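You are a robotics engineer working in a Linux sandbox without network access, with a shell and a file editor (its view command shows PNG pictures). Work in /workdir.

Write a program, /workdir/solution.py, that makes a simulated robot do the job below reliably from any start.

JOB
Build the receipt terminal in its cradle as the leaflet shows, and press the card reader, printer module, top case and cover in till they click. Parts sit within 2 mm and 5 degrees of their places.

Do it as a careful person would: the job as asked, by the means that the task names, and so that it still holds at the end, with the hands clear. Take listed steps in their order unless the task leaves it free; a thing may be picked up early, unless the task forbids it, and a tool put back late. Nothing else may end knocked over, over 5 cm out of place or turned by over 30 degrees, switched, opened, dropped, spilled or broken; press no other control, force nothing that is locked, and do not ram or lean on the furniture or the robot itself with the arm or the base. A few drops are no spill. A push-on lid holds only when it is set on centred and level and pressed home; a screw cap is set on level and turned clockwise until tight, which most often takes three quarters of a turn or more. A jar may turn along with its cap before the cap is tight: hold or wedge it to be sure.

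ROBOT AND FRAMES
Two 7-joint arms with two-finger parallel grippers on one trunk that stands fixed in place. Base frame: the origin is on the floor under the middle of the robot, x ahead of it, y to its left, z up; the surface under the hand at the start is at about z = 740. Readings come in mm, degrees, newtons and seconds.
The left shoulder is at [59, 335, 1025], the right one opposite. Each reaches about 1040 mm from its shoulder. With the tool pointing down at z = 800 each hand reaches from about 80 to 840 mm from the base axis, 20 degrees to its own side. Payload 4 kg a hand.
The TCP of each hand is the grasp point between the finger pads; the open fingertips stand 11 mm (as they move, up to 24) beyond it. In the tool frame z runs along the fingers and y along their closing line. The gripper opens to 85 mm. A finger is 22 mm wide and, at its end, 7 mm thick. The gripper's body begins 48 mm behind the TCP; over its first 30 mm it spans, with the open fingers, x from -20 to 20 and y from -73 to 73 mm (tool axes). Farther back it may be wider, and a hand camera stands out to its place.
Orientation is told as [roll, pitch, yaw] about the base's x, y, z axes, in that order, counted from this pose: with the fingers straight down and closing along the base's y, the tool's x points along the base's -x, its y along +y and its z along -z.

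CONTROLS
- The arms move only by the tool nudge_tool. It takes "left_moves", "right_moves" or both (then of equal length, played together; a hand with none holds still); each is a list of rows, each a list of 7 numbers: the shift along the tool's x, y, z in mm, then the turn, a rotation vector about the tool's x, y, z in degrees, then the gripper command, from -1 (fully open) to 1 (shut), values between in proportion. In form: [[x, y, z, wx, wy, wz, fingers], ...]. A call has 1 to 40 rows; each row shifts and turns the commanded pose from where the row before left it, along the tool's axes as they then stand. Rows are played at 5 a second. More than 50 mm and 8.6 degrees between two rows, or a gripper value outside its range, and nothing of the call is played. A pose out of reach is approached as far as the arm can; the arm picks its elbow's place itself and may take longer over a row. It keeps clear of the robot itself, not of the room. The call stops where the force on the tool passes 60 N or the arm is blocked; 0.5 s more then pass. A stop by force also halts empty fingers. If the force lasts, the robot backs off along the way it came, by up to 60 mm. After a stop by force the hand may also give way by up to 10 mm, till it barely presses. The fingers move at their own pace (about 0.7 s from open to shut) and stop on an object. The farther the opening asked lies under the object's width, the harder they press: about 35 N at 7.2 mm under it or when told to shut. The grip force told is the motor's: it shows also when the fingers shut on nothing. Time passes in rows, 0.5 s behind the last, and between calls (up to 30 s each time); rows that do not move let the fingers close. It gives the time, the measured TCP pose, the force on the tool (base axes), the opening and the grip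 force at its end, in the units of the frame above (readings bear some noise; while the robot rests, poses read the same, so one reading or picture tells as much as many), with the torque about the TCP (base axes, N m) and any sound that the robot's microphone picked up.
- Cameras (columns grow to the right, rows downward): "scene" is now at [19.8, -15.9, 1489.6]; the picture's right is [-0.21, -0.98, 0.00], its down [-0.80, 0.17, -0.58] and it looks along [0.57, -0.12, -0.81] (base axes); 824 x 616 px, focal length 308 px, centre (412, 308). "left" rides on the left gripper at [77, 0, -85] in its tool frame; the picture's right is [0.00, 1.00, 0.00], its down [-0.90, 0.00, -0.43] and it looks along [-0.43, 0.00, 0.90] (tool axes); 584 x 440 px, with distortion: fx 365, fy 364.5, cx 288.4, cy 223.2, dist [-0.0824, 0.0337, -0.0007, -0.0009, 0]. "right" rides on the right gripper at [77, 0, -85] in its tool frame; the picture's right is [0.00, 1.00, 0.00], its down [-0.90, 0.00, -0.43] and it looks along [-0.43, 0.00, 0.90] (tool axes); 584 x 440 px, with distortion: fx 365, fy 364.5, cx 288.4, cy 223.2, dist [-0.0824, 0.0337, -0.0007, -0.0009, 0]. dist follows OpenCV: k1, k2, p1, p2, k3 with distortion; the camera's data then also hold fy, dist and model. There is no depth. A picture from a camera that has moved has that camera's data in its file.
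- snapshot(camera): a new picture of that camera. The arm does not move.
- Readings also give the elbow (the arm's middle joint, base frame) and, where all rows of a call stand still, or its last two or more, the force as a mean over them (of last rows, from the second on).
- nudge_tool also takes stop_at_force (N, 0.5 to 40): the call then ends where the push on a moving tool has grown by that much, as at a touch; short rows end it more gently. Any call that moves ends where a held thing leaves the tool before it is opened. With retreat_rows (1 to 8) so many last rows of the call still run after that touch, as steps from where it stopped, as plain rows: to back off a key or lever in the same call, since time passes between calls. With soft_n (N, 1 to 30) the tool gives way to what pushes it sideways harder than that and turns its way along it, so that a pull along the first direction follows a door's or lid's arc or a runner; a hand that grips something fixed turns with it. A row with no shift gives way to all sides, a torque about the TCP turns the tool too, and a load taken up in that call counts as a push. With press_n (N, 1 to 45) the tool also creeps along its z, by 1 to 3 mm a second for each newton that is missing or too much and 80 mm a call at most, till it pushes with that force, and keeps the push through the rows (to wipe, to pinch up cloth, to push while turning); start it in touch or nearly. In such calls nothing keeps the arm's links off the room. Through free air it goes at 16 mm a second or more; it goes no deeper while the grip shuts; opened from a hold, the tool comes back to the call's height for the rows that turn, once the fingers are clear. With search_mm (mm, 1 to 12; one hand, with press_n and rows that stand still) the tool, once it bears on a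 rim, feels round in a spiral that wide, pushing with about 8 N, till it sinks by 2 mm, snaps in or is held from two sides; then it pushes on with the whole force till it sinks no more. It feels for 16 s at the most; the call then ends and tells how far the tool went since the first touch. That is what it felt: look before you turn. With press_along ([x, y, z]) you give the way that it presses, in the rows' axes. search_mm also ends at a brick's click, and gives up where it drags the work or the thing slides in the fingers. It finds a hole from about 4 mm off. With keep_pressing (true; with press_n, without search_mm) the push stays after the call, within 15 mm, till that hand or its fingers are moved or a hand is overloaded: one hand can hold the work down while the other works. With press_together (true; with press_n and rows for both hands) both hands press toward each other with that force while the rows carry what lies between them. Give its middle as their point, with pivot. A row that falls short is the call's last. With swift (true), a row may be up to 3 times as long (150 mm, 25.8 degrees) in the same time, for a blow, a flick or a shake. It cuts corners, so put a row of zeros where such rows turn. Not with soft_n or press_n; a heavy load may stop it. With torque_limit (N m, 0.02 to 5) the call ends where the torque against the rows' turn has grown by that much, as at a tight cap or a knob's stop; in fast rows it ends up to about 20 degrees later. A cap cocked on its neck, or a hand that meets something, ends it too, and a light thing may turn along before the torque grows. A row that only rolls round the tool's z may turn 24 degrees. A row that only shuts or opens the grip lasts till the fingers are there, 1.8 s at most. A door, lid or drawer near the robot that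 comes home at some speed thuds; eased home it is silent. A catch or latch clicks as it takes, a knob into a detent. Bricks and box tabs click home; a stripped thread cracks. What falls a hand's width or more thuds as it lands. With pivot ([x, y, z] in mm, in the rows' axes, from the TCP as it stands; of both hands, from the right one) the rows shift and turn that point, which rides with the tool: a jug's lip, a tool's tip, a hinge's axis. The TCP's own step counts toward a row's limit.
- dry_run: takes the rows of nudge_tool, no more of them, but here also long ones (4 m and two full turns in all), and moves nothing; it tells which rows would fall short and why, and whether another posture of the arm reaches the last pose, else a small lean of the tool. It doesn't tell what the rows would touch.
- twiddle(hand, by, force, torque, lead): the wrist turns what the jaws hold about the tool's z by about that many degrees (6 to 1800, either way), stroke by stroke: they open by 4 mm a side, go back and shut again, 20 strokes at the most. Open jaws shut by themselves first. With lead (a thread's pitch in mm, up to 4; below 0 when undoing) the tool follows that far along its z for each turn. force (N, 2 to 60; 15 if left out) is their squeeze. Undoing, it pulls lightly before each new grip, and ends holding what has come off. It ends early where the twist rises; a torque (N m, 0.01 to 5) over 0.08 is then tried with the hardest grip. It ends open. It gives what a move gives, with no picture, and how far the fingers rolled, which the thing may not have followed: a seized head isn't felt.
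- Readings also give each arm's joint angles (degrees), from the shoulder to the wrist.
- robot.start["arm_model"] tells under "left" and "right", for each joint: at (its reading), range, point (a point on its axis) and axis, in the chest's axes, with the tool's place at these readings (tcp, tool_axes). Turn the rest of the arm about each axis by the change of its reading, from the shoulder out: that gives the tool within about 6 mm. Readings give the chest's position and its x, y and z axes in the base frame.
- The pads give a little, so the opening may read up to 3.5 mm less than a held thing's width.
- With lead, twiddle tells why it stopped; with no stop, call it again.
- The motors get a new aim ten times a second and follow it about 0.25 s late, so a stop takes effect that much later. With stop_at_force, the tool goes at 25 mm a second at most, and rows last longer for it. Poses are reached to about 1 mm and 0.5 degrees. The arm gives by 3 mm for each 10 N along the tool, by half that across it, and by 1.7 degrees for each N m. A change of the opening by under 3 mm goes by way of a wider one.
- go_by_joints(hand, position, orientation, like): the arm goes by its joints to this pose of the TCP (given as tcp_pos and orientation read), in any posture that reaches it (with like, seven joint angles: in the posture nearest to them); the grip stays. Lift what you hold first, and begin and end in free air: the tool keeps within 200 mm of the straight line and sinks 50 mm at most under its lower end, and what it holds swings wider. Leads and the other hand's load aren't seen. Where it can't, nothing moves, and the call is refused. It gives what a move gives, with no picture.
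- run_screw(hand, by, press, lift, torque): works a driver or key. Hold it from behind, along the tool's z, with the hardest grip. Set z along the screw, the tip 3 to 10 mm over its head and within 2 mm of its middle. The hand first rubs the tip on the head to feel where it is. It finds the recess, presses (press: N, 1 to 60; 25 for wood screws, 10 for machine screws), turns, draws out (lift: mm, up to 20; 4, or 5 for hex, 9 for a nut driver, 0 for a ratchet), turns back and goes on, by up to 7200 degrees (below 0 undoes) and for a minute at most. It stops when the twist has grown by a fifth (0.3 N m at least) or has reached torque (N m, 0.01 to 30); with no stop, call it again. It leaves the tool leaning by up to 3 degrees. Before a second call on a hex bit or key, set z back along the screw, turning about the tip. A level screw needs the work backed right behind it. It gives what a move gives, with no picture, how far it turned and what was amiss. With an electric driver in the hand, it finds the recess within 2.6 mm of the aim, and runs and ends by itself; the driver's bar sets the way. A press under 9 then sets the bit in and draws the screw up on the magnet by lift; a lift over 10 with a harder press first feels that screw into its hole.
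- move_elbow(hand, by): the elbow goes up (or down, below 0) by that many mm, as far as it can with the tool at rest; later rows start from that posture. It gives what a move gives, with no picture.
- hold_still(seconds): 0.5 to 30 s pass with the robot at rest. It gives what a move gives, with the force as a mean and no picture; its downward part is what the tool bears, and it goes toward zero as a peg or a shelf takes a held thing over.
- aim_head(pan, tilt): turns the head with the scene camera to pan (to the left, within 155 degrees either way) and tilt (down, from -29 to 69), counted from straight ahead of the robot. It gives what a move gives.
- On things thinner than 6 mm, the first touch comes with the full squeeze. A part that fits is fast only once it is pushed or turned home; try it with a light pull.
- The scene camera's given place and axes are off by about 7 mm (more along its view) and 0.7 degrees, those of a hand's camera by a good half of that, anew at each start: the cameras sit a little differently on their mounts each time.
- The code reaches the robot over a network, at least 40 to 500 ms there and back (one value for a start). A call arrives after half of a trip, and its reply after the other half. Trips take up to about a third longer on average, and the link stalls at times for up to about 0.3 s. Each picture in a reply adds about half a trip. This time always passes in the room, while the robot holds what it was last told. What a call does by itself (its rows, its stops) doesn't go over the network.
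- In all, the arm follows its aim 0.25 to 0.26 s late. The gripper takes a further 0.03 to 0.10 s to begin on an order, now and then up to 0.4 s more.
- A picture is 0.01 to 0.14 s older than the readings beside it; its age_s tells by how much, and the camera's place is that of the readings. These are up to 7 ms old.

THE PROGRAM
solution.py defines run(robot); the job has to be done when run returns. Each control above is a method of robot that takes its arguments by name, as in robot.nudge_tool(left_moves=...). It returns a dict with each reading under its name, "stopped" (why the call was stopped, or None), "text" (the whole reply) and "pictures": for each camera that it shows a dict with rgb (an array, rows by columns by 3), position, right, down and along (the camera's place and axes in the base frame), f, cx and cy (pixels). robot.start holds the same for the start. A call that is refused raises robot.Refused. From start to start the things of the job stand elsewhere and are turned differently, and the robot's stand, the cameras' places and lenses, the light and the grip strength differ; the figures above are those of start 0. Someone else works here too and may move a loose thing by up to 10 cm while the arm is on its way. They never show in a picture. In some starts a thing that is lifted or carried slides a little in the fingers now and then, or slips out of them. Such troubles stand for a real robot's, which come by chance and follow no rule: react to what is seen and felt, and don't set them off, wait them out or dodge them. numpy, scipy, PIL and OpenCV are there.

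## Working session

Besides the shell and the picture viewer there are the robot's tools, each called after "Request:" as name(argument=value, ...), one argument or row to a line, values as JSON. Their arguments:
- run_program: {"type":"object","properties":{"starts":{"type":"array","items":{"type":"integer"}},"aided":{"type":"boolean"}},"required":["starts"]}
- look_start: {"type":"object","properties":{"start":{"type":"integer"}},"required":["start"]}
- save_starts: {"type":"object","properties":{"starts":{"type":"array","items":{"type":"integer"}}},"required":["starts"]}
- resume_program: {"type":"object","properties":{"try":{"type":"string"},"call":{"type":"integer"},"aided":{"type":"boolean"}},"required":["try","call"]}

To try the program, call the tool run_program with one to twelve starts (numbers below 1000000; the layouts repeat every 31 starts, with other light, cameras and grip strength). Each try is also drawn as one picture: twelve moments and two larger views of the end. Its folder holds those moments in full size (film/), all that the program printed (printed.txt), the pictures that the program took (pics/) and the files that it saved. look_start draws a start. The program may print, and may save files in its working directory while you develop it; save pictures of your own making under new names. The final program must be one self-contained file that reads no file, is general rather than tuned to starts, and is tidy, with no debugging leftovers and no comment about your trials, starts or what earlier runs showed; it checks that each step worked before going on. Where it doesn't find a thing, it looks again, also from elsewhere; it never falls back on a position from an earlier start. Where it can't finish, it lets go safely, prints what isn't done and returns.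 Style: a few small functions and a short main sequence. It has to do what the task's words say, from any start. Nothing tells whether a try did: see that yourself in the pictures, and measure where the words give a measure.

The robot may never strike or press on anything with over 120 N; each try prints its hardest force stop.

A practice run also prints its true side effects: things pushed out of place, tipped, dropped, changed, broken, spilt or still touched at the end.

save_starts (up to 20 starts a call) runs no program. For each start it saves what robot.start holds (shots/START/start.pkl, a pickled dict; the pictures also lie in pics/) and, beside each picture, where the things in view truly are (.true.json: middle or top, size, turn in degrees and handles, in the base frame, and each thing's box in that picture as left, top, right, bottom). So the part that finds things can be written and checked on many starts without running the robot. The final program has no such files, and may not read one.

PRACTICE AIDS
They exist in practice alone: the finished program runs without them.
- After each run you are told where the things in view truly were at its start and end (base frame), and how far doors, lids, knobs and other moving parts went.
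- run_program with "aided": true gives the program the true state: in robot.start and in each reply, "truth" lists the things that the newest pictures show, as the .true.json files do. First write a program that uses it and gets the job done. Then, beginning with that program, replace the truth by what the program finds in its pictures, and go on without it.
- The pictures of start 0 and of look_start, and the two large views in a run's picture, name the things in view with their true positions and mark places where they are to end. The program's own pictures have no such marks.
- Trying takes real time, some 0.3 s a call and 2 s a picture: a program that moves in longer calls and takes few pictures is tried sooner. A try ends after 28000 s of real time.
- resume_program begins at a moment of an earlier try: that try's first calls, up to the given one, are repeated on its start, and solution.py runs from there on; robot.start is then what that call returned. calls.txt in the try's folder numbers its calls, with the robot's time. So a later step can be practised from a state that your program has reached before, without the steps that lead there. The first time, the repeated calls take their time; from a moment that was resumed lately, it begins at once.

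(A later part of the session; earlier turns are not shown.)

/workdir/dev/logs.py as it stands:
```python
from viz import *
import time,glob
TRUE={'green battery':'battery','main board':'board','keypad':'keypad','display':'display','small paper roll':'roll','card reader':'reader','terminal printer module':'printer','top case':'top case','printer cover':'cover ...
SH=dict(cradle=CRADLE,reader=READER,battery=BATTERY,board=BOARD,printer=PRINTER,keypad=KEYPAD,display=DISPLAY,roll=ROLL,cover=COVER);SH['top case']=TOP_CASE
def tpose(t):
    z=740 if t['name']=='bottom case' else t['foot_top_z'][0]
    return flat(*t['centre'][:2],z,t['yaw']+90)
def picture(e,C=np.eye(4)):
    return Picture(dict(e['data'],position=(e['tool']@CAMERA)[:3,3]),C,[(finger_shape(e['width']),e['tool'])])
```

```bash
cd /workdir && cat dev/p4_find.py
```

```text
# ---------------------------------------------------------------- finding

BENCH_HEIGHT = 740
TABLE = [(BENCH, flat(0, 0, BENCH_HEIGHT))]
ON_PLANE, FREE = np.array([1, 1, 0, 0, 0, 1]), np.ones(6)
CELL = 2.5
UPRIGHT, OVERTURNED = (0, 0, 0), ((180, 0, 0), (90, 0, 0), (-90, 0, 0), (0, 90, 0), (0, -90, 0))


def tone(colours):
    """Colours on a scale on which hue counts for more than shade."""
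    logs = np.log(colours.astype(np.float32) + 30)
    return logs - 0.7 * logs.mean(-1, keepdims=True) - 1.4


def likeness(picture, shape, where, scene):
    """How well the picture's colours agree with the shape standing there (1 at best), by how much that is better
    than with the scene alone, and what share of the shape is in view."""
    spans, up = list(np.linspace(shape.low - 7, shape.high + 7, 40).T), np.abs(where[2, :3]).argmax()
    spans[up] = shape.top if tilt_of(where) < 45 else shape.middle[up]
    pixels = picture.project(apply(where, np.stack(np.meshgrid(*spans), -1).reshape(-1, 3)))
    pixels = pixels[picture.shows(pixels[None])[0]]
    if len(pixels) < 300:
        return 0.0, 0.0, 0.0
    (own, depth, _), (rest, behind, _) = (render(things, picture.pose[:3, 3], picture.rays(pixels))
                                          for things in ([(shape, where)], scene))
    tones = map(tone, (picture.sample(pixels[None])[0], np.where((depth < behind)[:, None], own, rest), rest))
    seen, drawn, without = (unit((a - a.mean(0)).ravel()) for a in tones)
    return seen @ drawn, seen @ drawn - max(seen @ without, 0), len(pixels) / 40 ** 2


def mean_likeness(pictures, shape, where, scene):
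    """The same over several pictures, with the share of the one that shows most."""
    alike, gain, shares = np.transpose([likeness(picture, shape, where, scene) for picture in pictures])
    return *np.array([alike, gain]) @ shares / (shares.sum() + 1e-9), shares.max()


def measure(pictures, shape, starts, scene, spread):
    """Fit the shape from each of these poses; returns the best pose and its merit, from edges and colours together."""
    results = []
    for start in starts:
        where, support = fit(pictures, shape, start, scene, spread)
        alike, gain, share = mean_likeness(pictures, shape, where, scene)
        merit = (alike + support) / 2 * np.clip(gain / 0.12, 0, 1) * min(share / 0.7, 1)
        sunk = max(BENCH_HEIGHT - 2 - shape.lowest(where), 0)
        results.append((where, merit - min(tilt_of(where), 30) / 1000 - sunk / 50))
    return best_of(results)


def best_of(results):
    return max(results, key=lambda result: result[1], default=(None, 0.0))


def both_ways(where):
    return [where, where @ flat(0, 0, 0, 180)]


@functools.cache
def top_view(shape, yaw):
    """The shape on the bench from straight above: three planes of contrast, rows along x and columns along y."""
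    where = flat(0, 0, 0, yaw) @ shape.laid(UPRIGHT)
    half = np.abs(apply(where, shape.corners)).max(0) + 7
    x, y = (np.arange(-round(h / CELL), round(h / CELL) + 1) * CELL for h in half[:2])
    view = tone(cv2.GaussianBlur(from_above([(shape, where), (BENCH, np.eye(4))], x, y)[0], (0, 0), 0.6))
    return (view - view.mean((0, 1))).transpose(2, 0, 1)


def match_maps(picture, shape, grid):
    """For each heading, how like the shape's top view the picture is round each point of this level grid."""
    pixels = picture.project(grid)
    view, shown = tone(cv2.GaussianBlur(picture.sample(pixels), (0, 0), 0.6)), picture.shows(pixels)
    view[~shown] = np.median(view[shown], axis=0)
    spectrum, squares, maps = rfft2(view.transpose(2, 0, 1)), np.sum(view ** 2, 2), []
    for yaw in range(0, 360, 12):
        template = top_view(shape, yaw)
        size = np.array(template.shape[1:])
        product = irfft2(np.sum(spectrum * rfft2(template, view.shape[:2]).conj(), 0)) / size.prod()
        means, power = (cv2.blur(a, size[::-1].tolist()) for a in (view, squares))
        drawn = 3 * np.mean(template ** 2)
        seen = np.maximum(power - np.einsum("rck,rck->rc", means, means), 0.2 * drawn)
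        maps.append(np.pad(product[:1 - size[0], :1 - size[1]], np.c_[size // 2, size // 2]) / np.sqrt(drawn * seen))
    return np.array(maps)


def sightings(picture, shape, height):
    """Where the picture looks most like the shape standing level at this height, as (match, pose)."""
    eye, ahead = picture.pose[:3, 3], picture.pose[:3, 2]
    middle = eye + ahead * (height + shape.top - eye[2]) / ahead[2]
    grid = middle + CELL * np.dstack([*np.indices((256, 256)) - 128, np.zeros((256, 256))])
    maps = match_maps(picture, shape, grid)
    best, yaws = maps.max(0), 12 * maps.argmax(0)
    peaks = zip(*np.nonzero((best == cv2.dilate(best, np.ones((11, 11)))) & (best > 0.12)))
    return [(best[peak], flat(*grid[peak][:2], height, yaws[peak]) @ shape.laid(UPRIGHT)) for peak in peaks]


def detect(pictures, shape, heights, scene, allowed=lambda where: True):
    """The shape's most likely level pose in any one of these pictures, among those allowed, and its merit."""
    found = [(match, where, picture) for picture in pictures for height in heights
             for match, where in sightings(picture, shape, height) if allowed(where)]
    results = []
    for _, where, picture in sorted(found, key=lambda sighting: -sighting[0])[:16]:
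        results.append(measure([picture], shape, both_ways(where), scene, (4, 4, 0, 0, 0, 6)))
        if len(results) > 3 and best_of(results)[1] > 0.7:
            break
    return best_of(results)


@functools.cache
def aspects(shape):
    """Lines of sight from all sides, each with points spread over what shows of the shape, their solids and area."""
    radius, result = np.linalg.norm(shape.size) / 2, []
    plane = np.stack(np.meshgrid(*[np.linspace(-radius, radius, 36)] * 2), -1).reshape(-1, 2)
    for *across, sight in Rotation.random(500, 0).as_matrix():
        origins = shape.middle + radius * sight + plane @ across
        depth, solid, _ = shape.cast(origins, np.tile(-sight, (len(origins), 1)))
        hits = np.flatnonzero(depth < np.inf)
        some = np.resize(np.random.default_rng(0).permutation(hits), 120)
        result.append((sight, origins[some] - depth[some, None] * sight - shape.middle, solid[some], len(hits)))
    return [np.array(column) for column in zip(*result)]


def cells_at(coordinates, table):
    """The indices of the table's cells, each two units wide, at these coordinates."""
    return tuple(np.moveaxis(np.clip(coordinates / 2 + 0.5, 0, np.array(table.shape) - 1).astype(int), -1, 0))


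class Search:
    """Tries many poses of a shape at once, given as middles and rotation matrices, on the colours of some pictures."""

    def __init__(self, pictures, shape, scene):
        self.shape, self.corner = shape, apply(pictures[0].pose, (0, 0, 220))[:2] - 240
        heights = from_above(scene, *(self.corner[:, None] + np.arange(0, 480, 2)))[1]
        self.floor = cv2.erode(heights, np.ones((4, 4)))
        self.rims = cv2.GaussianBlur(cv2.dilate(heights, np.ones((5, 5))), (0, 0), 3)
        self.views = [(picture, *self.colour_clues(picture, scene)) for picture in pictures]

    def height_of(self, points, over):
        return points[..., 2] - over[cells_at(points[..., :2] - self.corner, over)]

    def colour_clues(self, picture, scene):
        """For every other pixel, how much better each solid's colour explains it than the scene, whose nooks may lie
        in shadow; and the scene's depth."""
        pixels = picture.grid(2)
        eye, rays, seen = picture.pose[:3, 3], picture.rays(pixels), picture.sample(pixels)
        drawn, depth, _ = render(scene, eye, rays)
        light = 1 + np.clip(self.height_of(eye + rays * np.minimum(depth, 999)[:, None], self.rims) / 22, -0.7, 0)
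        drawn, shaded = drawn.reshape(seen.shape), (drawn * light[:, None]).reshape(seen.shape)
        seen = tone(seen * np.median(drawn.sum(2) / (seen.sum(2) + 1)))
        misfits = np.log1p([70 * np.sum((seen - tone(c)) ** 2, 2) for c in (drawn, shaded, *0.9 * self.shape.colours)])
        clues = (misfits[:2].min(0) - misfits[2:]) * picture.shows(pixels)
        clues[:, [0, -1]] = clues[:, :, [0, -1]] = 0
        return clues, depth.reshape(pixels.shape[:2])

    def likely_places(self, points, count):
        """Those of the points that are in the open and show the most of the shape's colours round them."""
        points, size = points[self.height_of(points, self.floor) > 0], [int(np.median(self.shape.size) / 2)] * 2
        shares = np.bincount(aspects(self.shape)[2].ravel(), minlength=len(self.shape.solids))
        heat = sum(cv2.blur(np.log(np.average(np.exp(clues), 0, shares)), size)
                   [cells_at(picture.project(points)[:, ::-1], depth)] for picture, clues, depth in self.views)
        return points[np.argsort(-heat)[:count]]

    def rate(self, middles, turns):
        """Lift each pose out of the things under it; returns the middles and how well the pictures bear them out."""
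        outline = self.shape.points[::len(self.shape.points) // 80] - self.shape.middle
        sunk = -self.height_of(outline @ turns.transpose(0, 2, 1) + middles[:, None], self.floor).min(1)
        middles, scores = middles + np.outer(np.maximum(sunk - 1, 0), (0, 0, 1)), 0
        sights, points, solids, areas = aspects(self.shape)
        for picture, clues, depth in self.views:
            eye = picture.pose[:3, 3]
            side = (np.einsum("nij,ni->nj", turns, eye - middles) @ sights.T).argmax(1)
            world = points[side] @ turns.transpose(0, 2, 1) + middles[:, None]
            cells = cells_at(picture.project(world)[..., ::-1], depth)
            in_front = np.linalg.norm(world - eye, axis=2) < depth[cells] + 3
            scores += areas[side] * np.mean(clues[(solids[side], *cells)] * in_front, 1)
        return middles, scores

    def rough_poses(self):
        """Distinct poses that suit the pictures, the best first: random ones, bettered by ever smaller steps."""
        random = np.random.default_rng(0)
        points = random.uniform((80, 80, 0), (400, 400, 85), (200000, 3)) + (*self.corner, BENCH_HEIGHT)
        middles = self.likely_places(points, 4000)
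        turns, scatter = Rotation.random(len(middles), 0).as_matrix(), 10.0
        for count in (500, 300, 200, 150, 100, 80, 60, 50, 50, 50):
            shifts, twists = random.standard_normal((2, 12, len(middles), 3)) * (np.arange(12) > 0)[:, None, None]
            turns = np.array([Rotation.from_rotvec(0.35 * scatter * twist).as_matrix() @ turns for twist in twists])
            middles, scores = map(np.array, zip(*map(self.rate, middles + 5 * min(scatter, 1) * shifts, turns)))
            order = np.argsort(-scores.max(0))[:count]
            best = scores.argmax(0)[order], order
            middles, turns, scatter = middles[best], turns[best], min(0.8 * scatter, 1.2)
        poses = []
        for middle, turn in zip(middles, Rotation.from_matrix(turns).as_rotvec(degrees=True)):
            where = pose(middle, turn) @ pose(-self.shape.middle)
            if all(np.any(np.greater(gap(where, other), (8, 20))) for other in poses):
                poses.append(where)
        return poses


def detect_askew(pictures, shape, scene, allowed):
    """The pose and merit of a shape that may lie anyhow and on other things, from views of one place from all sides."""
    results = []
    for start in [where for where in Search(pictures, shape, scene).rough_poses() if allowed(where)][:12]:
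        results.append(measure(pictures, shape, [start], scene, (3, 3, 3, 7, 7, 7)))
        if len(results) > 3 and best_of(results)[1] > 0.75:
            break
    for where, _ in sorted(results, key=lambda result: -result[1])[:2]:
        flips = [moved(shape, where, np.r_[0, 0, 0, flip]) for flip in (UPRIGHT, *180 * np.eye(3))]
        results.append(measure(pictures, shape, flips, scene, (2, 2, 2, 4, 4, 4)))
    return best_of(results)
```

```bash
cd /workdir && cat dev/p5_work.py
```

```text
# ---------------------------------------------------------------- the parts

@dataclass(frozen=True)
class Grip:
    """A hold on a part, in the part's axes."""
    tips: tuple                  # where the fingertips are
    axis: int                    # the axis along which they close
    width: float
    lean: float = 24             # how far the hand may lean about that axis
    cost: float = 0
    up: tuple = field(default=(0, 0, 1), compare=False)

    def tool(self, flip, lean):
        """The tool's pose; flip (1 or -1) tells which way round the hand stands."""
        tips, closing = np.eye(4), flip * np.eye(3)[self.axis]
        tips[:3] = np.c_[np.cross(closing, self.up), closing, self.up, self.tips]
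        leant = pose((0, 0, 11 * abs(np.sin(np.radians(lean)))), (0, lean, 0))
        return tips @ leant @ DOWN @ flat(0, 0, -tip_reach(self.width - 1))


@dataclass(eq=False)
class Part:
    """A part of the terminal and how it goes in."""
    name: str
    shape: Shape
    seat: tuple                  # its x and z in the case
    entry: float                 # the height over the seat at which it meets its neighbours
    grips: list                  # the holds for which the case has room
    press: tuple = None          # for a part that clicks, the x and z at which a fingertip can press it
    turns: tuple = (0,)          # the ways round that it may sit
    slant: float = 0             # how far behind the seat it has to come in
    landing: np.ndarray = field(default_factory=pose)    # where it is let go, seen from the seat
    rest: float = 0              # how high over the bench it is laid out
    where: np.ndarray = None
    seated: bool = False
    doubts: int = 0              # how often it has been left in the case in vain
    missed: list = field(default_factory=list)           # the grips that have come to nothing

    def lies_flat(self):
        height = self.where[2, 3] - BENCH_HEIGHT
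        return tilt_of(self.where) < 0.01 and min(abs(height), abs(height - self.rest)) < 0.01

    def clicks_in_grip(self):
        """Whether it is pressed home while still held; the card reader is let go first."""
        return bool(self.press) and self.shape is not READER

    def spare_grips(self):
        """Holds across the whole part as it lies now, for setting it down in a better way."""
        shape, vertical = self.shape, self.where[2, :3]
        waist = (*shape.middle[:2], shape.solids[0][0][:, 2].mean())
        for axis in np.flatnonzero((shape.size < 80) & (np.abs(vertical) < 0.75)):
            along = unit(np.cross(np.eye(3)[axis], vertical))
            up = np.cross(along, np.eye(3)[axis])
            for shift, depth in itertools.product((0, -0.25, 0.25), (6, 2.7)):
                tips = (shape.middle if axis == 2 else waist) + shift * along * shape.size - depth * up
                yield Grip(tuple(np.round(2 * tips) / 2), axis, shape.size[axis], 45, 12 + 24 * abs(shift) - depth, up)


def parts_list():
    """The parts in the leaflet's order."""
    nose_up = pose((13.6, 0, 0), (0, 12, 0)) @ flat(-14, 0, 0)
    return [
        Part("card reader", READER, (-77.8, 11), 5, [Grip((0, 0, 3.5), 0, 28, 9)], press=(0, 9.7), landing=nose_up),
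        Part("battery", BATTERY, (-16, 11), 7, [Grip((-7, 0, 7.5), 1, 38, 21)]),
        Part("main board", BOARD, (-36, 30), 6, [Grip((0, 0, -4), 1, 56), Grip((0, 0, -0.7), 1, 56, 6, 5)], rest=14),
        Part("printer module", PRINTER, (69.5, 11), 24, [Grip((1.5, 0, 23), 1, 71)], press=(-16, 31.4)),
        Part("keypad", KEYPAD, (-68, 35.5), 8, [Grip((0, 0, 5.5), 0, 51.4, 12)]),
        Part("display", DISPLAY, (-3, 35.5), 8, [Grip((0, 0, -0.7), 1, 76, 6)], turns=(0, 180)),
        Part("top case", TOP_CASE, (-35.5, 30), 18, [Grip((-7, 0, 18), 1, 78, 18)], press=(6.5, 16.2)),
        Part("paper roll", ROLL, (78, 15.4), 26, [Grip((0, 0, 20), 1, 57), Grip((0, 0, 27.3), 1, 57, 0, 60)],
             turns=(0, 180), landing=flat(0, 0, 7.1)),
        Part("cover", COVER, (69.5, 30), 24, [Grip((0, 0, 26), 1, 32), Grip((0, 0, 26), 0, 12, 24, 15)],
             press=(0, 35), slant=1.4)]


class Bench:
    """What is known of the things on the bench; the case lies in the cradle with a little play."""

    def __init__(self, robot):
        self.hands, self.parts = [Hand(robot, "left"), Hand(robot, "right")], parts_list()
        self.cradle, self.case, self.fixtures, self.shaken = None, None, [], False

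    def scene(self, without=None):
        things = [*TABLE, (NEST, self.cradle), (CASE, self.case), *self.fixtures]
        things += [(part.shape, part.where) for part in self.parts]
        return [(shape, where) for shape, where in things if shape is not without and where is not None]

    def backdrop(self):
        return [(LEAFLET, self.cradle), (WALL, self.cradle)]

    def seats(self, part):
        return [self.case @ flat(part.seat[0], 0, part.seat[1], turn) for turn in part.turns]

    def carry_height(self, part):
        return max(apply(where, shape.corners)[:, 2].max() for shape, where in self.scene(part.shape)) + 22

    def clicks(self):
        """The clicks heard beyond those of the seated parts; below 0, one of these has come loose."""
        return sum(hand.clicks for hand in self.hands) - sum(part.seated for part in self.parts if part.press)

    def nearest_hand(self, point):
        return min(self.hands, key=lambda hand: np.linalg.norm(point - hand.shoulder))

    def travel(self, hand, target):
        """Take the hand across the bench, with the other one out of the way and keeping off the leaflet."""
        self.hands[hand is self.hands[0]].park()
        limit = 700 if self.cradle is None else self.cradle[0, 3] + 130
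        far = gap(hand.aim, target)[1] > 20 or abs(hand.aim[1, 3] - target[1, 3]) > 80
        hand.move(*(flat(limit - tool[0, 3], 0, 0) @ tool for tool in (hand.aim, target) if far and tool[0, 3] > limit),
                  target)

    def views(self, hand, point, rolls, distance=220):
        """Pictures of the point from the sides that these angles of the last joint give, as far as there is room."""
        pictures, hand.opening = [], 85
        for roll in rolls:
            tool = hand.viewpoint(point, distance, roll)
            if clearance(tool, 85, self.backdrop()) > 15:
                self.travel(hand, tool)
                pictures.append(hand.look())
        return pictures


# ---------------------------------------------------------------- surveying

def survey(bench):
    """Pictures of the whole bench from both hands."""
    pictures = []
    for hand in bench.hands:
        hand.opening = 85
        for x, y in ((420, 340), (650, 330), (650, 110), (420, 110)):
            bench.travel(hand, tool_pose((x, y * hand.sign, 1005), 15 * hand.sign * (y > 200)))
            pictures.append((hand, hand.look()))
    return pictures


def calibrate_hand(bench, hand):
    """Look at the cradle from all round, to learn where it is and how the camera sits on the hand."""
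    views = ((150, 260, -60), (100, 190, 60), (40, 260, 60), (-20, 190, -60), (-80, 260, -60), (-140, 190, 60))
    for _ in range(3):
        pictures = [picture for roll, distance, x in views
                    for picture in bench.views(hand, apply(bench.cradle, (x, 0, 20)), [roll], distance)]
        hand.correction, bench.cradle, miss = calibrate(pictures, bench.cradle)
        note("calibrated", hand.side, six(hand.correction), six(bench.cradle), round(miss, 2))
        if miss < 0.5:
            return
    raise Stuck(f"the {hand.side} camera's pictures of the cradle do not agree")


def open_ground(bench, part, ruled_out=()):
    """A test for the places where the part could be: round the cradle, off the leaflets, and not in another thing."""
    others = [other.where for other in bench.parts if not (other is part or other.where is None or other.seated)]

    def allowed(where):
        x, y, _ = apply(inv(bench.cradle) @ where, part.shape.middle)
        in_cradle = abs(x) < 118 and abs(y) < 52 and part.shape.lowest(where) < BENCH_HEIGHT + 5
        in_leaflet = x > 195 and (abs(y) < 205 or y < -370)
        return (abs(y) < 500 and not in_cradle and not in_leaflet
                and all(gap(where, other)[0] > 25 for other in (*others, *ruled_out)))

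    return allowed


def spot_part(bench, part, pictures, ruled_out=()):
    """Pick the part out in pictures of the whole bench; a faint likeness counts only once it has gone missing."""
    heights = {BENCH_HEIGHT, BENCH_HEIGHT + part.rest}
    where, merit = detect(pictures, part.shape, heights, bench.scene(part.shape), open_ground(bench, part, ruled_out))
    note("spotted", part.name, where is not None and six(where), round(merit, 2))
    if merit > (0.2 if ruled_out else 0.5):
        part.where = where


def get_bearings(bench):
    """Find the cradle, calibrate both cameras on it and find the parts."""
    for hand in bench.hands:
        hand.unwind()
    for _ in range(2):
        views = survey(bench)
        where, merit = detect([picture for _, picture in views], CRADLE, [BENCH_HEIGHT], TABLE)
        if merit > 0.5:
            break
    else:
        raise Stuck("the cradle is not to be seen")
    bench.cradle = where
    for hand in bench.hands[::-1]:
        calibrate_hand(bench, hand)
    bench.case = bench.cradle
    for hand, picture in views:
        picture.pose = picture.reported @ hand.correction
    for part in sorted(bench.parts, key=lambda part: part.shape is PRINTER):
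        spot_part(bench, part, [picture for _, picture in views])
    bench.fixtures = [(BOARD_REST, part.where) for part in bench.parts if part.rest and part.where is not None]


def level_pose(part, where):
    """The nearest pose in which the part lies flat on the bench or on its rest."""
    x, y, z = apply(where, part.shape.middle) - part.shape.middle * (0, 0, 1)
    level = flat(x, y, min((BENCH_HEIGHT, BENCH_HEIGHT + part.rest), key=lambda height: abs(height - z)), yaw_of(where))
    return level @ flat(*-part.shape.middle[:2], 0)


def examine(bench, part, again=True):
    """Look for the part from close by, round where it is thought to be; tells whether it is there."""
    shape, scene = part.shape, bench.scene(part.shape)
    point = apply(level_pose(part, part.where), shape.middle)
    hand = bench.nearest_hand(point)
    pictures = bench.views(hand, point, (20, 140)) or bench.views(hand, point, (175,), 300)
    if not pictures:
        return False
    where, merit = measure(pictures, shape, both_ways(level_pose(part, part.where)), scene, (4, 4, 0, 0, 0, 4))
    where, merit = best_of([(where, merit), measure(pictures, shape, both_ways(where)[1:], scene, 2 * ON_PLANE)])
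    note("close", part.name, six(where), round(merit, 2))
    if merit < 0.62 or not part.lies_flat():
        pictures += bench.views(hand, point, (80, -100), 290)
        where, merit = detect_askew(pictures, shape, scene + bench.backdrop(), open_ground(bench, part))
        note("askew", part.name, where is not None and six(where), round(merit, 2))
        if where is not None:
            level, level_merit = measure(pictures, shape, both_ways(level_pose(part, where)), scene, 2 * ON_PLANE)
            note("level", six(level), round(level_merit, 2))
            where, merit = best_of([(where, merit), (level, level_merit + 0.04)])
    if again and merit > 0.35 and np.linalg.norm((apply(where, shape.middle) - point)[:2]) > 60:
        part.where = where
        return examine(bench, part, False)
    if merit < 0.52:
        return False
    spin = np.degrees(np.arctan2(where[2, 0], where[2, 2])) * (shape is ROLL)
    part.where = moved(shape, where, np.array((0, 0, 0, 0, spin, 0)))
    return True


def locate(bench, part):
    """Measure where the part lies; if it is not where it was, look for it all over the bench and in the case."""
    ruled_out = []
    for attempt in range(5):
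        if part.where is not None:
            if examine(bench, part):
                return
            ruled_out.append(part.where)
        if attempt in (1, 3):
            part.where = bench.cradle @ flat(55 * (attempt - 2), 0, 30)
        else:
            spot_part(bench, part, [picture for _, picture in survey(bench)], ruled_out)
    raise Stuck(f"the {part.name} is not to be seen")


# ---------------------------------------------------------------- planning

HAND_BODY = Shape(box((-20, 20), (-73, 73), (-78, -48), BLACK), box((-40, 100), (-40, 40), (-200, -70), BLACK))


@dataclass
class Plan:
    """One hand takes a part with this grip (tool is its pose in the part's axes) and brings it to the goal."""
    cost: float
    hand: Hand
    grip: Grip
    tool: np.ndarray
    goal: np.ndarray
    seats: bool


def clearance(tool, opening, things):
    """How far the hand stays from these things."""
    fingers, room = finger_shape(opening), np.inf
    points = np.vstack([fingers.corners, fingers.points[::3], HAND_BODY.points[::4]])
    span = 110 + 2 * tilt_of(tool @ DOWN)
    for shape, where in things:
        seen = inv(where) @ tool
        if np.linalg.norm(seen[:3, 3] - shape.middle) < span + np.linalg.norm(shape.size) / 2:
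            room = min(room, shape.clearance(apply(seen, points)), fingers.clearance(apply(inv(seen), shape.points)))
    return room


def awkwardness(bench, hand, width, tool, lift, things=()):
    """The cost of holding a part with the tool at this pose, among these things; inf where the hand cannot."""
    above, lean = raised(tool, lift), max(tilt_of(tool @ DOWN) - 25, 0)
    if lean > 30 or finger_shape(width).lowest(tool) < BENCH_HEIGHT - 3 or HAND_BODY.lowest(tool) < BENCH_HEIGHT + 10:
        return np.inf
    opening = min(width + 6, 85)
    if not (hand.reaches(tool) and hand.reaches(above)) or clearance(tool, opening, bench.backdrop()) < 6:
        return np.inf
    stretch, roll = np.linalg.norm(hand.stretch(above)), abs(hand.spin_of(tool)[1]) + 1.5 * lean
    room, across = clearance(tool, opening, things), -hand.sign * tool[1, 3]
    return (3 * max(5 - room, 0) ** 2 + max(stretch - 690, 0) / 3 + max(roll - 155, 0) / 2 + max(across - 120, 0) / 4
            + lean / 2)


def best_plan(bench, part, start, grips, goals, seats):
    """The best way to take the part in one of these grips from start to one of the goals, given as (pose, cost)."""
    best = Plan(np.inf, None, None, None, None, seats)
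    height, things = bench.carry_height(part), bench.scene(part.shape)[1:]
    for share, grip, hand, flip in itertools.product(sorted(range(-6, 7), key=abs), grips, bench.hands, (1, -1)):
        tool = grip.tool(flip, share * grip.lean / 6)
        cost = grip.cost + 3 * abs(share) + 10 * part.missed.count(grip) ** 2
        if cost + min(extra for _, extra in goals) < best.cost:
            cost += awkwardness(bench, hand, grip.width, start @ tool, height - part.shape.lowest(start), things)
        for goal, extra in goals:
            if cost + extra < best.cost:
                end, near = (goal @ part.landing, ()) if seats else (goal, things)
                extra += awkwardness(bench, hand, grip.width, end @ tool, height - part.shape.lowest(end), near)
                best = min(best, Plan(cost + extra, hand, grip, tool, goal, seats), key=lambda plan: plan.cost)
    return best


def seating_plan(bench, part, start):
    return best_plan(bench, part, start, part.grips, [(seat, 0) for seat in bench.seats(part)], True)


def shove_plan(bench, point, heading, length, things):
    """The best way to set the shut fingertips down behind a point and go so far past it: cost, hand, pose, shift."""
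    hand, way, options = bench.nearest_hand(point), bearing(heading), []
    for back, turn, *lean in itertools.product((20, 34), (0, 180), range(-30, 31, 15), range(0, -50, -9), [0]):
        tool = tool_pose(point - back * way, heading + turn, lean) @ flat(0, 0, -tip_reach(0))
        tool = raised(tool, point[2] - finger_shape(0).lowest(tool))
        cost = awkwardness(bench, hand, 0, tool, 55, things) + tilt_of(tool @ DOWN) / 4 + back / 10
        options.append((cost, hand, tool, (back + length) * way))
    return min(options, key=lambda option: option[0])


def free_places(bench, part):
    """The part at every heading on the roomiest spot in front of the cradle.

    An overturned part may also be set down on an edge, from which it falls on its feet, or on a side.
    """
    outlines = np.vstack([apply(where, shape.points)[:, :2] for shape, where in bench.scene(part.shape)[1:]])

    def merit(point):
        room = np.linalg.norm(outlines - point[:2], axis=1).min()
        return min(room - np.linalg.norm(part.shape.high[:2]), 45) - abs(point[1]) / 10 + point[0] / 50

    spot = max((apply(bench.cradle, (x, y, 0)) for x in range(-250, -160, 20) for y in range(-300, 301, 20)), key=merit)
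    turns = [UPRIGHT]
    if tilt_of(part.where) > 40:
        turns += [*OVERTURNED, *(share * np.array(turn) for turn in OVERTURNED[1:] for share in (0.55, 0.78))]
    return [flat(*spot, yaw) @ part.shape.laid(turn) for turn in turns for yaw in range(0, 360, 30)]


def choose_plan(bench, part):
    """Straight into the case if that goes well; else first to a spot from which it does."""
    plans = [seating_plan(bench, part, part.where)] if part.lies_flat() else []
    if not plans or plans[0].cost > 25:
        places = [(place, 25 + tilt_of(place) if tilt_of(place) > 1 else 10 + seating_plan(bench, part, place).cost)
                  for place in free_places(bench, part)]
        grips = [*part.grips * int(tilt_of(part.where) < 60), *part.spare_grips()]
        plans.append(best_plan(bench, part, part.where, grips, places, False))
    return min(plans, key=lambda plan: plan.cost)
```

```bash
cd /workdir && cat dev/p6_handle.py; cat dev/spy.py; cat dev/drop.py; cat dev/sum.sh; cat dev/build.sh dev/final.sh
```

```text
# ---------------------------------------------------------------- handling

class Load:
    """A part in a hand; held is its pose in the tool's axes."""

    def __init__(self, bench, part, plan):
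        self.bench, self.part, self.hand, self.grip = bench, part, plan.hand, plan.grip
        pictures, scene = [self.hand.look()], bench.scene(part.shape)
        self.check_width()
        spread = 1.5 * ON_PLANE if part.lies_flat() else 3 * FREE
        where, support = fit(pictures, part.shape, part.where, scene, spread)
        if support < 0.38 or gap(where, part.where)[0] > 2.7 * spread[0]:
            raise Trouble(f"the {part.name} does not lie in the fingers as it should")
        self.held = self.taken = inv(self.hand.tool) @ where
        self.markings = Markings(pictures[0], part.shape, where)
        self.bias = inv(fit(pictures, part.shape, where, scene, FREE)[0]) @ where

    def check_width(self):
        if not self.hand.holds_something() or abs(self.hand.width - self.grip.width) > 4:
            raise Trouble(f"the {self.part.name} is not in the fingers")

    def where(self):
        return self.hand.tool @ self.held

    def tool_for(self, where):
        return where @ inv(self.held)

    def credit(self, picture, where, support):
        """How credible this pose is, by its edges and markings; a part does not slide upward."""
        rise = where[2, 3] - (self.hand.tool @ self.taken)[2, 3]
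        return support + self.markings.match(picture, where) - 0.06 * max(rise - 1, 0)

    def recheck(self):
        """Look whether the part has slid in the fingers; tells whether it can be made out."""
        picture, shape, scene = self.hand.look(), self.part.shape, self.bench.scene(self.part.shape)
        where = self.where()
        fits = [fit([picture], shape, where, scene, spread) for spread in (FREE, (4, 4, 4, 6, 6, 2))]
        seen, support = max(((seen @ self.bias, support) for seen, support in fits),
                            key=lambda result: self.credit(picture, *result))
        note("in hand", six(inv(where) @ seen), round(support, 2))
        if support < 0.35:
            return False
        shift, turn = gap(seen, where)
        slid = where[2, 3] - seen[2, 3] > 1.2 or shift > 2.6 or turn > 3.2
        fits = [fit([picture], shape, start, scene, 0.7 * ON_PLANE) for start in (where, seen)[:1 + slid]]
        self.held = inv(self.hand.tool) @ max(fits, key=lambda result: self.credit(picture, *result))[0]
        note("   held", six(inv(where) @ self.where()), [round(self.credit(picture, *result), 2) for result in fits])
        return True

    def carry(self, goal, stop, spare=0):
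        """Lift the part over the other things and bring it down to this height over the goal; tells if it touches."""
        shape, height = self.part.shape, self.bench.carry_height(self.part) + spare
        self.hand.move(raised(self.hand.aim, max(height - shape.lowest(self.where()), 0)), step=15)
        self.bench.travel(self.hand, self.tool_for(raised(goal, max(height - shape.lowest(goal), stop))))
        self.check_width()
        return self.hand.creep(self.tool_for(raised(goal, stop)), force=4, step=4)

    def release(self, away):
        """Open the fingers as far as there is room, so that they catch on nothing, and leave in this direction."""
        hand, things = self.hand, self.bench.scene(self.part.shape)[1:]
        self.part.where, hand.load = self.where(), None
        play = max((6, 3.5), key=lambda play: min(clearance(hand.tool, round(hand.width + play), things), 1))
        hand.grip(hand.width + play)
        hand.move(pose(45 * np.array(away)) @ hand.aim, step=8)


def pick(bench, part, plan):
    """Look at the part from straight above, go down on it with care and take it."""
    hand, grip, shape, scene = plan.hand, plan.grip, part.shape, bench.scene(part.shape)
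    lift = bench.carry_height(part) - shape.lowest(part.where) + min(tilt_of(part.where), 30)
    hand.opening = min(grip.width + 24, 85)
    part.missed.append(grip)
    bench.travel(hand, raised(part.where @ plan.tool, lift))
    spread, spare = (3 * ON_PLANE, 6) if part.lies_flat() else (0.7 * FREE, 25)
    where, support = fit([hand.look()], shape, part.where, scene, spread)
    if support < 0.4:
        raise Trouble(f"the {part.name} is not where it was")
    part.where, grasp = where, where @ plan.tool
    play = max((10, 7, 4), key=lambda play: min(clearance(grasp, grip.width + play, scene[1:]), play / 2 - 3))
    hand.opening = min(grip.width + play, 85)
    start = where @ pose(np.multiply(grip.up, ((shape.corners - grip.tips) @ grip.up).max() + spare)) @ plan.tool
    hand.move(start, step=20)
    if play < 10:
        hand.trim(start, 0.6)
    if hand.creep(grasp, 6) and hand.tool[2, 3] > grasp[2, 3] + 2.5:
        raise Trouble(f"the fingers met something at the {part.name}")
    hand.trim(grasp, 0.9)
    hand.grip(grip.width - 7.5)
    hand.load = Load(bench, part, plan)
    part.missed.pop()
    return hand.load


def put_down(load, place, spare=0):
    """Set the part down on the bench; spare is extra room under it on the way."""
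    spare += min(tilt_of(load.where()) + tilt_of(place), 90) / 3
    load.carry(place, 14 + spare, spare)
    if load.recheck():
        load.hand.creep(load.tool_for(raised(place, 10)), force=3, step=3)
    load.hand.creep(load.tool_for(raised(place, -5)), force=2, step=1.5)
    load.release(-load.hand.tool[:3, 2])
    load.part.where = level_pose(load.part, load.part.where)


def shove(bench, hand, tool, shift, force):
    """Set the shut fingertips down at this pose and push along the shift, with this force at most."""
    hand.opening = 0
    bench.travel(hand, raised(tool, 55))
    if not hand.creep(tool, force=4, step=3):
        hand.creep(pose(shift) @ tool, force, step=1.5)
    hand.move(pose(-3 * unit(shift)) @ hand.aim, raised(pose(-3 * unit(shift)) @ hand.aim, 55), step=10)


def draw_near(bench, part):
    """Where no grip fits, rake the part toward the robot."""
    shape, options = part.shape, []
    middle, corners = apply(part.where, shape.middle), apply(part.where, shape.corners)
    for heading in range(90, 271, 15):
        way = bearing(heading)
        behind = np.r_[(middle + way * np.min((corners - middle) @ way))[:2], corners[:, 2].min() + 2]
        cost, *stroke = shove_plan(bench, behind, heading, 55, bench.scene()[1:])
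        room = min(other.clearance(apply(inv(where) @ pose(length * way) @ part.where, shape.points))
                   for other, where in bench.scene(shape)[1:] + bench.backdrop() for length in (25, 50, 75))
        options.append((cost + abs(heading - 180) / 4 + 5 * max(12 - room, 0), stroke, way))
    cost, stroke, way = min(options, key=lambda option: option[0])
    if cost == np.inf:
        raise Stuck(f"the {part.name} is out of reach")
    note("## shove", round(cost), way.round(2), lean_of(stroke[1]).round())
    shove(bench, *stroke, force=18)
    part.where = pose(60 * way) @ part.where


def lower_in(load, seat):
    """Lower the part to its landing; where it catches, line it up anew, and then try a little to each side."""
    hand, part = load.hand, load.part
    aim, limit = (1, 2.5) if part.clicks_in_grip() else (-2.5, 1.8)
    caught = load.carry(seat @ part.landing, part.entry + 5)
    rings = [r * bearing(angle + 45 * (r - 1)) for r in (1, 2) for angle in (180, 0, 90, 270)]
    for shift in [(0, 0, 0), (0, 0, 0), *rings]:
        if caught:
            hand.move(raised(hand.tool, 3), step=5)
        load.check_width()
        if not load.recheck():
            raise Trouble(f"the {part.name} cannot be made out in the fingers")
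        landing = pose(shift) @ seat @ part.landing
        height = load.where()[2, 3] - landing[2, 3] - 0.5 if caught else part.entry + 2
        if height > part.entry + 8:
            break
        hand.trim(load.tool_for(flat(part.slant * min(height / 16, 1), 0, height) @ landing), 0.45)
        hand.creep(load.tool_for(raised(landing, aim)), force=4, step=1)
        caught = load.where()[2, 3] - landing[2, 3] > limit
        note("lowered", part.name, np.round(shift[:2], 1), six(inv(seat @ part.landing) @ load.where()), load.bench.clicks() > 0)
        if load.bench.clicks() > 0 or hand.holds_something() and not caught:
            return
    raise Trouble(f"the {part.name} catches on its way in")


def push_till_click(bench, hand, clicks):
    for depth in (6, 14):
        if bench.clicks() < clicks:
            hand.push(depth)
            note("pushed", six(hand.tool), bench.clicks() >= clicks)


def seat_part(load, seat):
    lower_in(load, seat)
    if load.part.clicks_in_grip():
        push_till_click(load.bench, load.hand, 1)
    if load.part.shape is ROLL:
        load.hand.trim(load.tool_for(raised(seat @ load.part.landing, 2)), 0.45)
    load.release((0, 0, 1))


def press_home(bench, part, plan):
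    """Press on the part with the shut fingertips until it clicks."""
    hand, clicks = plan.hand, bench.clicks() + 1
    touch = plan.goal @ pose((part.press[0], 0, part.press[1]), turn_of(plan.tool)) @ flat(0, 0, -tip_reach(0))
    hand.opening = 0
    bench.travel(hand, raised(touch, 45))
    hand.move(raised(touch, 24), step=10)
    hand.creep(raised(touch, -3), force=3, step=1.5)
    note("fingertips", six(inv(touch) @ hand.tool), bench.clicks() >= clicks)
    if hand.tool[2, 3] < touch[2, 3] + 9:
        push_till_click(bench, hand, clicks)
    hand.move(raised(hand.aim, 45), step=10)


def nearest_seat(bench, part):
    return min(bench.seats(part), key=lambda seat: gap(seat, part.where)[1])


def near_seat(bench, part, above):
    """Whether the part lies in its place, or up to so much over it."""
    offset = inv(nearest_seat(bench, part)) @ part.where
    x, y, z = apply(offset, part.shape.middle) - part.shape.middle
    return np.hypot(x, y) < 2 + above / 5 and -2 < z < 2 + above and np.linalg.norm(turn_of(offset)) < 4 + 2 * above


def look_into_case(bench, hand, point):
    """Pictures of this point of the case, which is measured anew; an end that rides on the cradle is nudged back in."""
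    pictures, scene = bench.views(hand, point, (20, 140), 230), bench.scene(CASE)
    case, support = fit(pictures, CASE, bench.case, scene, 0.6 * ON_PLANE)
    tilted, better = fit(pictures, CASE, raised(bench.cradle, 2), scene, (2, 2, 4, 2.5, 2, 1))
    if better > support + 0.14:
        end = np.sign(tilted[2, 0])
        for x, y, heading in ((105 * end, 0, 90 + 90 * end), (85 * end, 43, -90), (85 * end, -43, 90)):
            cost, *stroke = shove_plan(bench, apply(bench.cradle, (x, y, 23.5)), heading, -7, scene[1:])
            if cost < 150:
                shove(bench, *stroke, force=6)
        raise Trouble("the case had ridden up on the cradle")
    if support > 0.4 and gap(case, bench.cradle)[0] < 2.5:
        bench.case = case
    return pictures


def inspect(bench, hand, part):
    """Tell whether the part sits in its place."""
    part.where = nearest_seat(bench, part)
    pictures = look_into_case(bench, hand, apply(part.where, (0, 0, part.shape.top)))
    seat = nearest_seat(bench, part)
    part.where, support = fit(pictures, part.shape, seat, bench.scene(part.shape), 1.5 * FREE)
    note("inspect", part.name, six(inv(seat) @ part.where), round(support, 2), "case", six(inv(bench.cradle) @ bench.case))
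    return support > 0.4 and near_seat(bench, part, 0)


def free_hands(bench):
    """Leave both hands empty and above the things; what one still carries is set down on a free spot."""
    for hand in bench.hands:
        hand.settle()
        load, hand.aim = hand.load, hand.tool
        if load and hand.holds_something():
            spare = 0 if abs(hand.width - load.grip.width) < 2 and load.recheck() else 50
            place = min(free_places(bench, load.part), key=lambda place: gap(place, load.where())[1] / 10
                        + awkwardness(bench, hand, load.grip.width, load.tool_for(place), 60))
            put_down(load, place, spare)
        elif load:
            load.part.where, hand.load = load.where(), None
        if hand.holds_something():
            hand.grip(hand.width + 10)
        if hand.aim[2, 3] < 840:
            hand.move(raised(hand.aim, 850 - hand.aim[2, 3]), step=10)


def confirm_last(bench, hand):
    """After a mishap, see that the case and the loose part put in last still sit, and put them back if not."""
    bench.shaken, last = False, next((part for part in bench.parts[::-1] if part.seated), None)
    if last is None or last.press:
        look_into_case(bench, hand, apply(bench.case, (0, 0, 20)))
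    elif not inspect(bench, hand, last):
        last.seated = False
        install(bench, last)


def refasten(bench):
    """If a catch has been heard to let go, see to the parts that have clicked before until it takes again."""
    for part in [part for part in bench.parts[::-1] if part.seated and part.press]:
        if bench.clicks() < 0:
            plan = seating_plan(bench, part, nearest_seat(bench, part))
            if inspect(bench, plan.hand, part):
                press_home(bench, part, plan)
            else:
                part.seated = False
                install(bench, part)
    if bench.clicks() < 0:
        raise Trouble("a part has come loose and does not click again")


def attempt(bench, part):
    """One try at getting the part from where it is to its place, or to a spot from which that will go."""
    refasten(bench)
    locate(bench, part)
    if part.doubts < 2 and near_seat(bench, part, 4 if part.press else 0) or part.press and bench.clicks() > 0:
        plan = seating_plan(bench, part, nearest_seat(bench, part))
        note("## in place", part.name)
    else:
        plan, part.doubts = choose_plan(bench, part), 0
        if plan.cost == np.inf:
            note("## draw near", part.name)
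            draw_near(bench, part)
            return False
        note("## plan", part.name, plan.hand.side, round(plan.cost), "Grip", np.round(plan.grip.tips, 1), plan.grip.axis, lean_of(part.where @ plan.tool).round(), lean_of(plan.goal @ plan.tool).round(), "seat" if plan.seats else six(plan.goal))
        if plan.seats and bench.shaken:
            confirm_last(bench, plan.hand)
        load = pick(bench, part, plan)
        if not plan.seats:
            put_down(load, plan.goal)
            return False
        seat_part(load, plan.goal)
    part.doubts += 1
    if part.press and bench.clicks() < 1:
        press_home(bench, part, plan)
    in_place = inspect(bench, plan.hand, part)
    if not (bench.clicks() > 0 if part.press else in_place):
        raise Trouble(f"the {part.name} does not sit in its place")
    return True


def install(bench, part):
    """Get the part into its place, starting afresh after each thing that goes wrong."""
    for count in range(12):
        try:
            if count:
                free_hands(bench)
            part.seated = attempt(bench, part)
        except Trouble as trouble:
            print(f"Starting again: {trouble}.")
            bench.shaken = True
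        if part.seated:
            return
    raise Stuck(f"the {part.name} did not go in")


def run(robot):
    bench = Bench(robot)
    try:
        get_bearings(bench)
        for part in bench.parts:
            install(bench, part)
        print("The terminal is built.")
    except Exception as trouble:
        note(traceback.format_exc())
        print(f"Stopped: {trouble}. Not done: {', '.join(part.name for part in bench.parts if not part.seated)}.")
    try:
        free_hands(bench)
        for hand in bench.hands:
            hand.park()
    except (Trouble, robot.Refused) as trouble:
        print(f"The hands are not parked: {trouble}.")


# ======== development harness
import pickle, time, traceback
np.set_printoptions(suppress=True, linewidth=220)
TRUE={'green battery':'battery','main board':'board','keypad':'keypad','display':'display','small paper roll':'roll','card reader':'reader','terminal printer module':'printer','top case':'top case','printer cover':'cover','bottom case':'cradle'}
NAMES={id(v):k for k,v in list(globals().items()) if isinstance(v,Shape)}
LOG=dict(calls=[],pics=[],fits=[],truth={},first={});TR=[]
def six(T): return np.r_[T[:3,3],turn_of(T)].round(2)
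def tpose(t): return flat(*t['centre'][:2],740 if t['name']=='bottom case' else t['foot_top_z'][0],t.get('yaw',0)+90)
def note(*a): TR.append(' '.join(str(x) for x in a))
_print=print
def print(*a): _print(*a);note('##',*a)
class Spy:
    def __init__(s,r): s.r=r;s.start=r.start;s.Refused=r.Refused;s.n=0;s.side='left';s.see(r.start)
    def see(s,r):
        for t in r.get('truth') or []:
            if t['name'] in TRUE: LOG['truth'][TRUE[t['name']]]=t;LOG['first'].setdefault(TRUE[t['name']],t)
    def __getattr__(s,name):
        def call(**k):
            r=getattr(s.r,name)(**k);s.n+=1;s.see(r)
            s.side='left' if 'left_moves' in k else 'right' if 'right_moves' in k else k.get('hand',s.side)
            d=s.side;o={a:b for a,b in k.items() if not a.endswith('_moves')}
            if name=='snapshot': s.truth=r.get('truth')
            elif name!='hold_still' or k['seconds']!=0.5:
                st=r.get('stopped') or ''
                note(s.n,d[0],len(k.get(d+'_moves',[])) or name,*[f'{a[:6]}={b}' for a,b in o.items()],*r.get(d+'_tcp_pos',[]),'|',*r.get(d+'_orientation',[]),'F',*r.get(d+'_force',[]),'w',r.get(d+'_grip_width'),'FORCE' if 'as was asked' in st else st,r.get('heard',''))
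                if 'press_n' in k or name=='dry_run': note('   ',[l for l in r['text'].split('\n') if not l.startswith(('left','right','chest','head','t:'))])
            s.last=r;LOG['calls'].append((name,k,{a:b for a,b in r.items() if a not in('pictures','text','truth')}))
            return r
        return call
_look=Hand.look
def look(h):
    p=_look(h);p.no=len(LOG['pics']);d=h.robot.last['pictures'][h.side]
    LOG['pics'].append(dict(side=h.side,data=dict(d,rgb=cv2.imencode('.png',d['rgb'])[1]),tool=h.tool,width=h.width,C=h.correction,call=h.robot.n,truth=h.robot.truth,force=h.reply.get(h.side+'_mean force')))
    note(h.robot.n,'pic',p.no,h.side,h.tool[:3,3].round(1),'F',h.reply.get(h.side+'_mean force'));return p
Hand.look=look
_fit=fit
def fit(pictures,shape,where,scene,spread,*a,**k):
    W,s=_fit(pictures,shape,where,scene,spread,*a,**k);picture=pictures[0]
    if not QUIET:
        LOG['fits'].append(dict(pic=picture.no,shape=NAMES[id(shape)],start=where,where=W,support=s,spread=spread,scene=[(NAMES[id(a)],b) for a,b in scene]))
        note('   fit',len(LOG['fits'])-1,'pic',picture.no,NAMES[id(shape)],six(inv(where)@W),'s',round(s,2))
    return W,s
QUIET=[]
def quiet(name):
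    f=globals().get(name)
    def g(*a,**k):
        QUIET.append(1)
        try: return f(*a,**k)
        finally: QUIET.pop()
    if f: globals()[name]=g
quiet('calibrate');quiet('detect');quiet('detect_askew')
_askew=detect_askew
def detect_askew(pictures,shape,scene,allowed):
    t=time.time();W,m=_askew(pictures,shape,scene,allowed)
    note('   askewno',len(LOG.get('askew',[])),'pics',pictures[0].no)
    LOG.setdefault('askew',[]).append(dict(pics=[p.no for p in pictures],shape=NAMES[id(shape)],scene=[(NAMES[id(a)],b) for a,b in scene],where=W,merit=m,time=time.time()-t))
    return W,m
main=run
def run(robot):
    try: main(Spy(robot))
    except Exception: print(traceback.format_exc()[-900:])
    pickle.dump(LOG,open('log.pkl','wb'));open('trace.txt','w').write('\n'.join(TR)+'\n')


# ======== development: let each part fall once, near its seat
_carry=Load.carry;DROPPED=set();RNG=None
def carry(load,goal,stop,spare=0):
    global RNG
    part,hand=load.part,load.hand
    RNG=RNG or np.random.default_rng(int(abs(hand.tool[0,3])*1000)%9973)
    if part.name not in DROPPED and goal[2,3]>745:
        DROPPED.add(part.name);h=load.bench.carry_height(part)
        hand.move(raised(hand.aim,max(h-load.where()[2,3],0)),step=15)
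        a=RNG.uniform(0,2*np.pi);u=np.array([np.cos(a)*.5,np.sin(a),0]);r=RNG.uniform(0,45)
        at=pose(u*r)@raised(goal,h-goal[2,3])@pose(turn=(RNG.normal(0,3),RNG.normal(0,3),RNG.normal(0,r/2)))
        if not hand.reaches(load.tool_for(at)): at=pose(u*r*.3)@raised(goal,h-goal[2,3])
        load.bench.travel(hand,load.tool_for(at))
        hand.grip(hand.width+7);hand.opening=hand.width
        note('## DROP',part.name,round(r));raise Trouble('dropped on purpose')
    return _carry(load,goal,stop,spare)
Load.carry=carry
#!/bin/bash
# compact per-part summary of a run
for d in /workdir/runs/$1*; do echo "== $(basename $d)"; python - $d <<'P'
import sys,re
out=''
for l in open(sys.argv[1]+'/trace.txt'):
    l=re.sub(r'\[ +','[',re.sub(r' +',' ',l.strip()));n=[float(x) for m in re.findall(r'\[([^\]]*)\]',l) for x in m.split()] if not l[:1].isdigit() and not l.startswith('##') else []
    f=lambda *k:','.join(f'{n[i]:.1f}' for i in k)
    if l.startswith('## plan'): w=l.split(' Grip')[0].split();out+=f"\n{w[2][:5]} {w[-2][0]}{w[-1]} {'' if l.endswith('seat') else 'STAGE'+l.split('Grip')[1]}"
    elif l.startswith('## Starting again: dropped on'): pass
    elif l.startswith('##'): out+='\n  '+l
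    elif l.startswith('in hand') and (max(map(abs,n[:3]))>.7 or max(map(abs,n[3:]))>1.2 or float(l.split()[-1])<.5): out+=f' SLID({f(0,1,2,3,4,5)} s{l.split()[-1]})'
    elif l.startswith('askewno'): out+=f" #{l.split()[1]}p{l.split()[3]}"
    elif l.startswith('askew'): out+=f" ASKEW({f(0,1,2,3,4,5) if n else ''} m{l.split()[-1]})"
    elif l.startswith('level'): out+=f' lv{l.split()[-1]}'
    elif l.startswith('lowered'): out+=f' L({f(2,3,4)})'+'!'*l.endswith('True')
    elif l.startswith(('pushed','fingertips')): out+=(f' F({f(2)})' if l[0]=='f' else ' P')+'!'*l.endswith('True')
    elif l.startswith('inspect'): out+=f" I({f(0,1,2)} t{max(map(abs,n[3:6])):.1f} s{l.split('] ')[1].split()[0]} c{f(6,7)})"
    elif l.startswith('spotted') and float(l.split()[-1])<.62 or l.startswith('close') and .45<float(l.split()[-1])<.65: out+='\n  '+l
print(out)
P
done
#!/bin/bash
cd /workdir; cat dev/p[0-9]_*.py > dev/sol.py; cat dev/sol.py "$@" > solution.py
#!/bin/bash
cd /workdir; cat dev/p[0-9]_*.py | grep -v '^ *note(' > ${1:-solution.py}
```

```bash
cd /workdir && for n in 75 76 78 80 82; do bash dev/sum.sh 030_start$n | cut -c1-330; done; cat dev/show.py; ls runs/030_start76
```

```text
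== 030_start75
== 030_start76
== 030_start78
== 030_start80

card l0 
  ## DROP card reader 25 #0p24 ASKEW(509.1,-40.8,765.1,127.8,-84.9,28.4 m0.33) lv-0.0
  close card reader [700.67 225.54 740. 0. 0. -0.35] 0.48 #1p36 ASKEW(702.8,224.6,748.0,-176.8,0.1,5.5 m0.56) lv0.43
card l158 STAGE [-0. 0. 7.5] 0 [-38. 3. 0.] [-43. 25. 0.] [407.23 4.51 760. -29.58 -110.4 110.4 ]
  ## Starting again: the card reader is not in the fingers.
  close card reader [702.12 224.34 740. 0. 0. -0.87] 0.48 #2p42 ASKEW(704.2,223.3,748.5,-176.1,1.2,3.7 m0.55) lv0.43
card l161 STAGE [0. 0. 7.5] 1 [2. -45. 0.] [37. -21. 0.] [402.43 -3.92 754. -46.72 80.93 46.72]
  ## Starting again: the card reader is not in the fingers.
  ## Starting again: the left hand did not get to its place (stopped in row 3 (left hand): the held thing left the tool; the commanded pose is now the measured one).
  close card reader [700.41 228.44 740. 0. 0. -2.1 ] 0.49 #3p48 ASKEW(702.4,227.6,747.4,-172.8,2.2,6.3 m0.51) lv0.43
  spotted card reader [888.14 361.72 740. 0. 0. -5.68] 0.55 #4p60 ASKEW(842.1,373.2,751.5,-6.4,1.9,108.3 m0.23) lv0.15 #5p64 ASKEW(513.9,-35.7,763.7,175.2,-35.9,0.6 m0.19) lv0.0
  spotted card reader [849.28 -276.28 740. 0. 0. -8.8 ] 0.51
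  close card reader [848.85 -277.61 740. 0. 0. -9.02] 0.51 #6p76 ASKEW(846.0,-277.2,745.8,4.9,-20.4,-5.1 m0.36) lv0.33 #7p78 ASKEW(754.0,-202.2,799.7,-85.5,-9.3,127.1 m0.76) lv-0.0 #8p82 ASKEW(824.4,-319.7,769.2,2.6,-12.1,50.5 m0.35) lv0.06
  spotted card reader [777.35 -269.36 740. -0. -0. -145.21] 0.48
  ## Stopped: the card reader is not to be seen. Not done: card reader, battery, main board, printer module, keypad, display, top case, paper roll, cover.
== 030_start82
import sys; sys.path.insert(0,'/workdir/dev')
from logs import *
import sol
def load(run):
    f=glob.glob(f'/workdir/runs/{run}*/log.pkl')[0];L=pickle.load(open(f,'rb'))
    for e in L['pics']: e['data']['rgb']=cv2.imdecode(e['data']['rgb'],1)
    return L
def fitview(L,k,size=500,edges=True,half=None):
    f=L['fits'][k];e=L['pics'][f['pic']];p=picture(e,e['C'])
    return overlay(p,getattr(sol,f['shape']),f['where'],[(getattr(sol,a),b) for a,b in f['scene']],size,half,f"fit{k} pic{f['pic']} s{f['support']:.2f}",edges)
def picview(L,k,size=500,crop=440):
    im=L['pics'][k]['data']['rgb'][220-crop//2:220+crop//2,292-crop//2:292+crop//2][::-1,::-1]
    im=cv2.resize(im,(size,size),interpolation=cv2.INTER_CUBIC);cv2.putText(im,f'pic{k}',(4,16),0,.5,(255,255,0),1);return im
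if __name__=='__main__':
    L=load(sys.argv[1]);ims=[]
    for a in sys.argv[2:]:
        ims.append(fitview(L,int(a[1:])) if a[0]=='f' else fitview(L,int(a[1:]),edges=False) if a[0]=='g' else picview(L,int(a[1:]),crop=440 if a[0]=='p' else 300))
    sheet(ims,'/workdir/v/a.png',min(4,len(ims)) if len(ims)!=6 else 3)
calls.txt
film
film.png
log.pkl
pics
printed.txt
solution.py
trace.txtTraceback (most recent call last):
  File "<stdin>", line 4, in <module>
ValueError: could not convert string to float: 'np.float64(1.64)'
Traceback (most recent call last):
  File "<stdin>", line 4, in <module>
ValueError: could not convert string to float: 'np.float64(0.92)'
Traceback (most recent call last):
  File "<stdin>", line 4, in <module>
ValueError: could not convert string to float: 'np.float64(0.14),'
Traceback (most recent call last):
  File "<stdin>", line 4, in <module>
ValueError: could not convert string to float: 'np.float64(1.29)'
```

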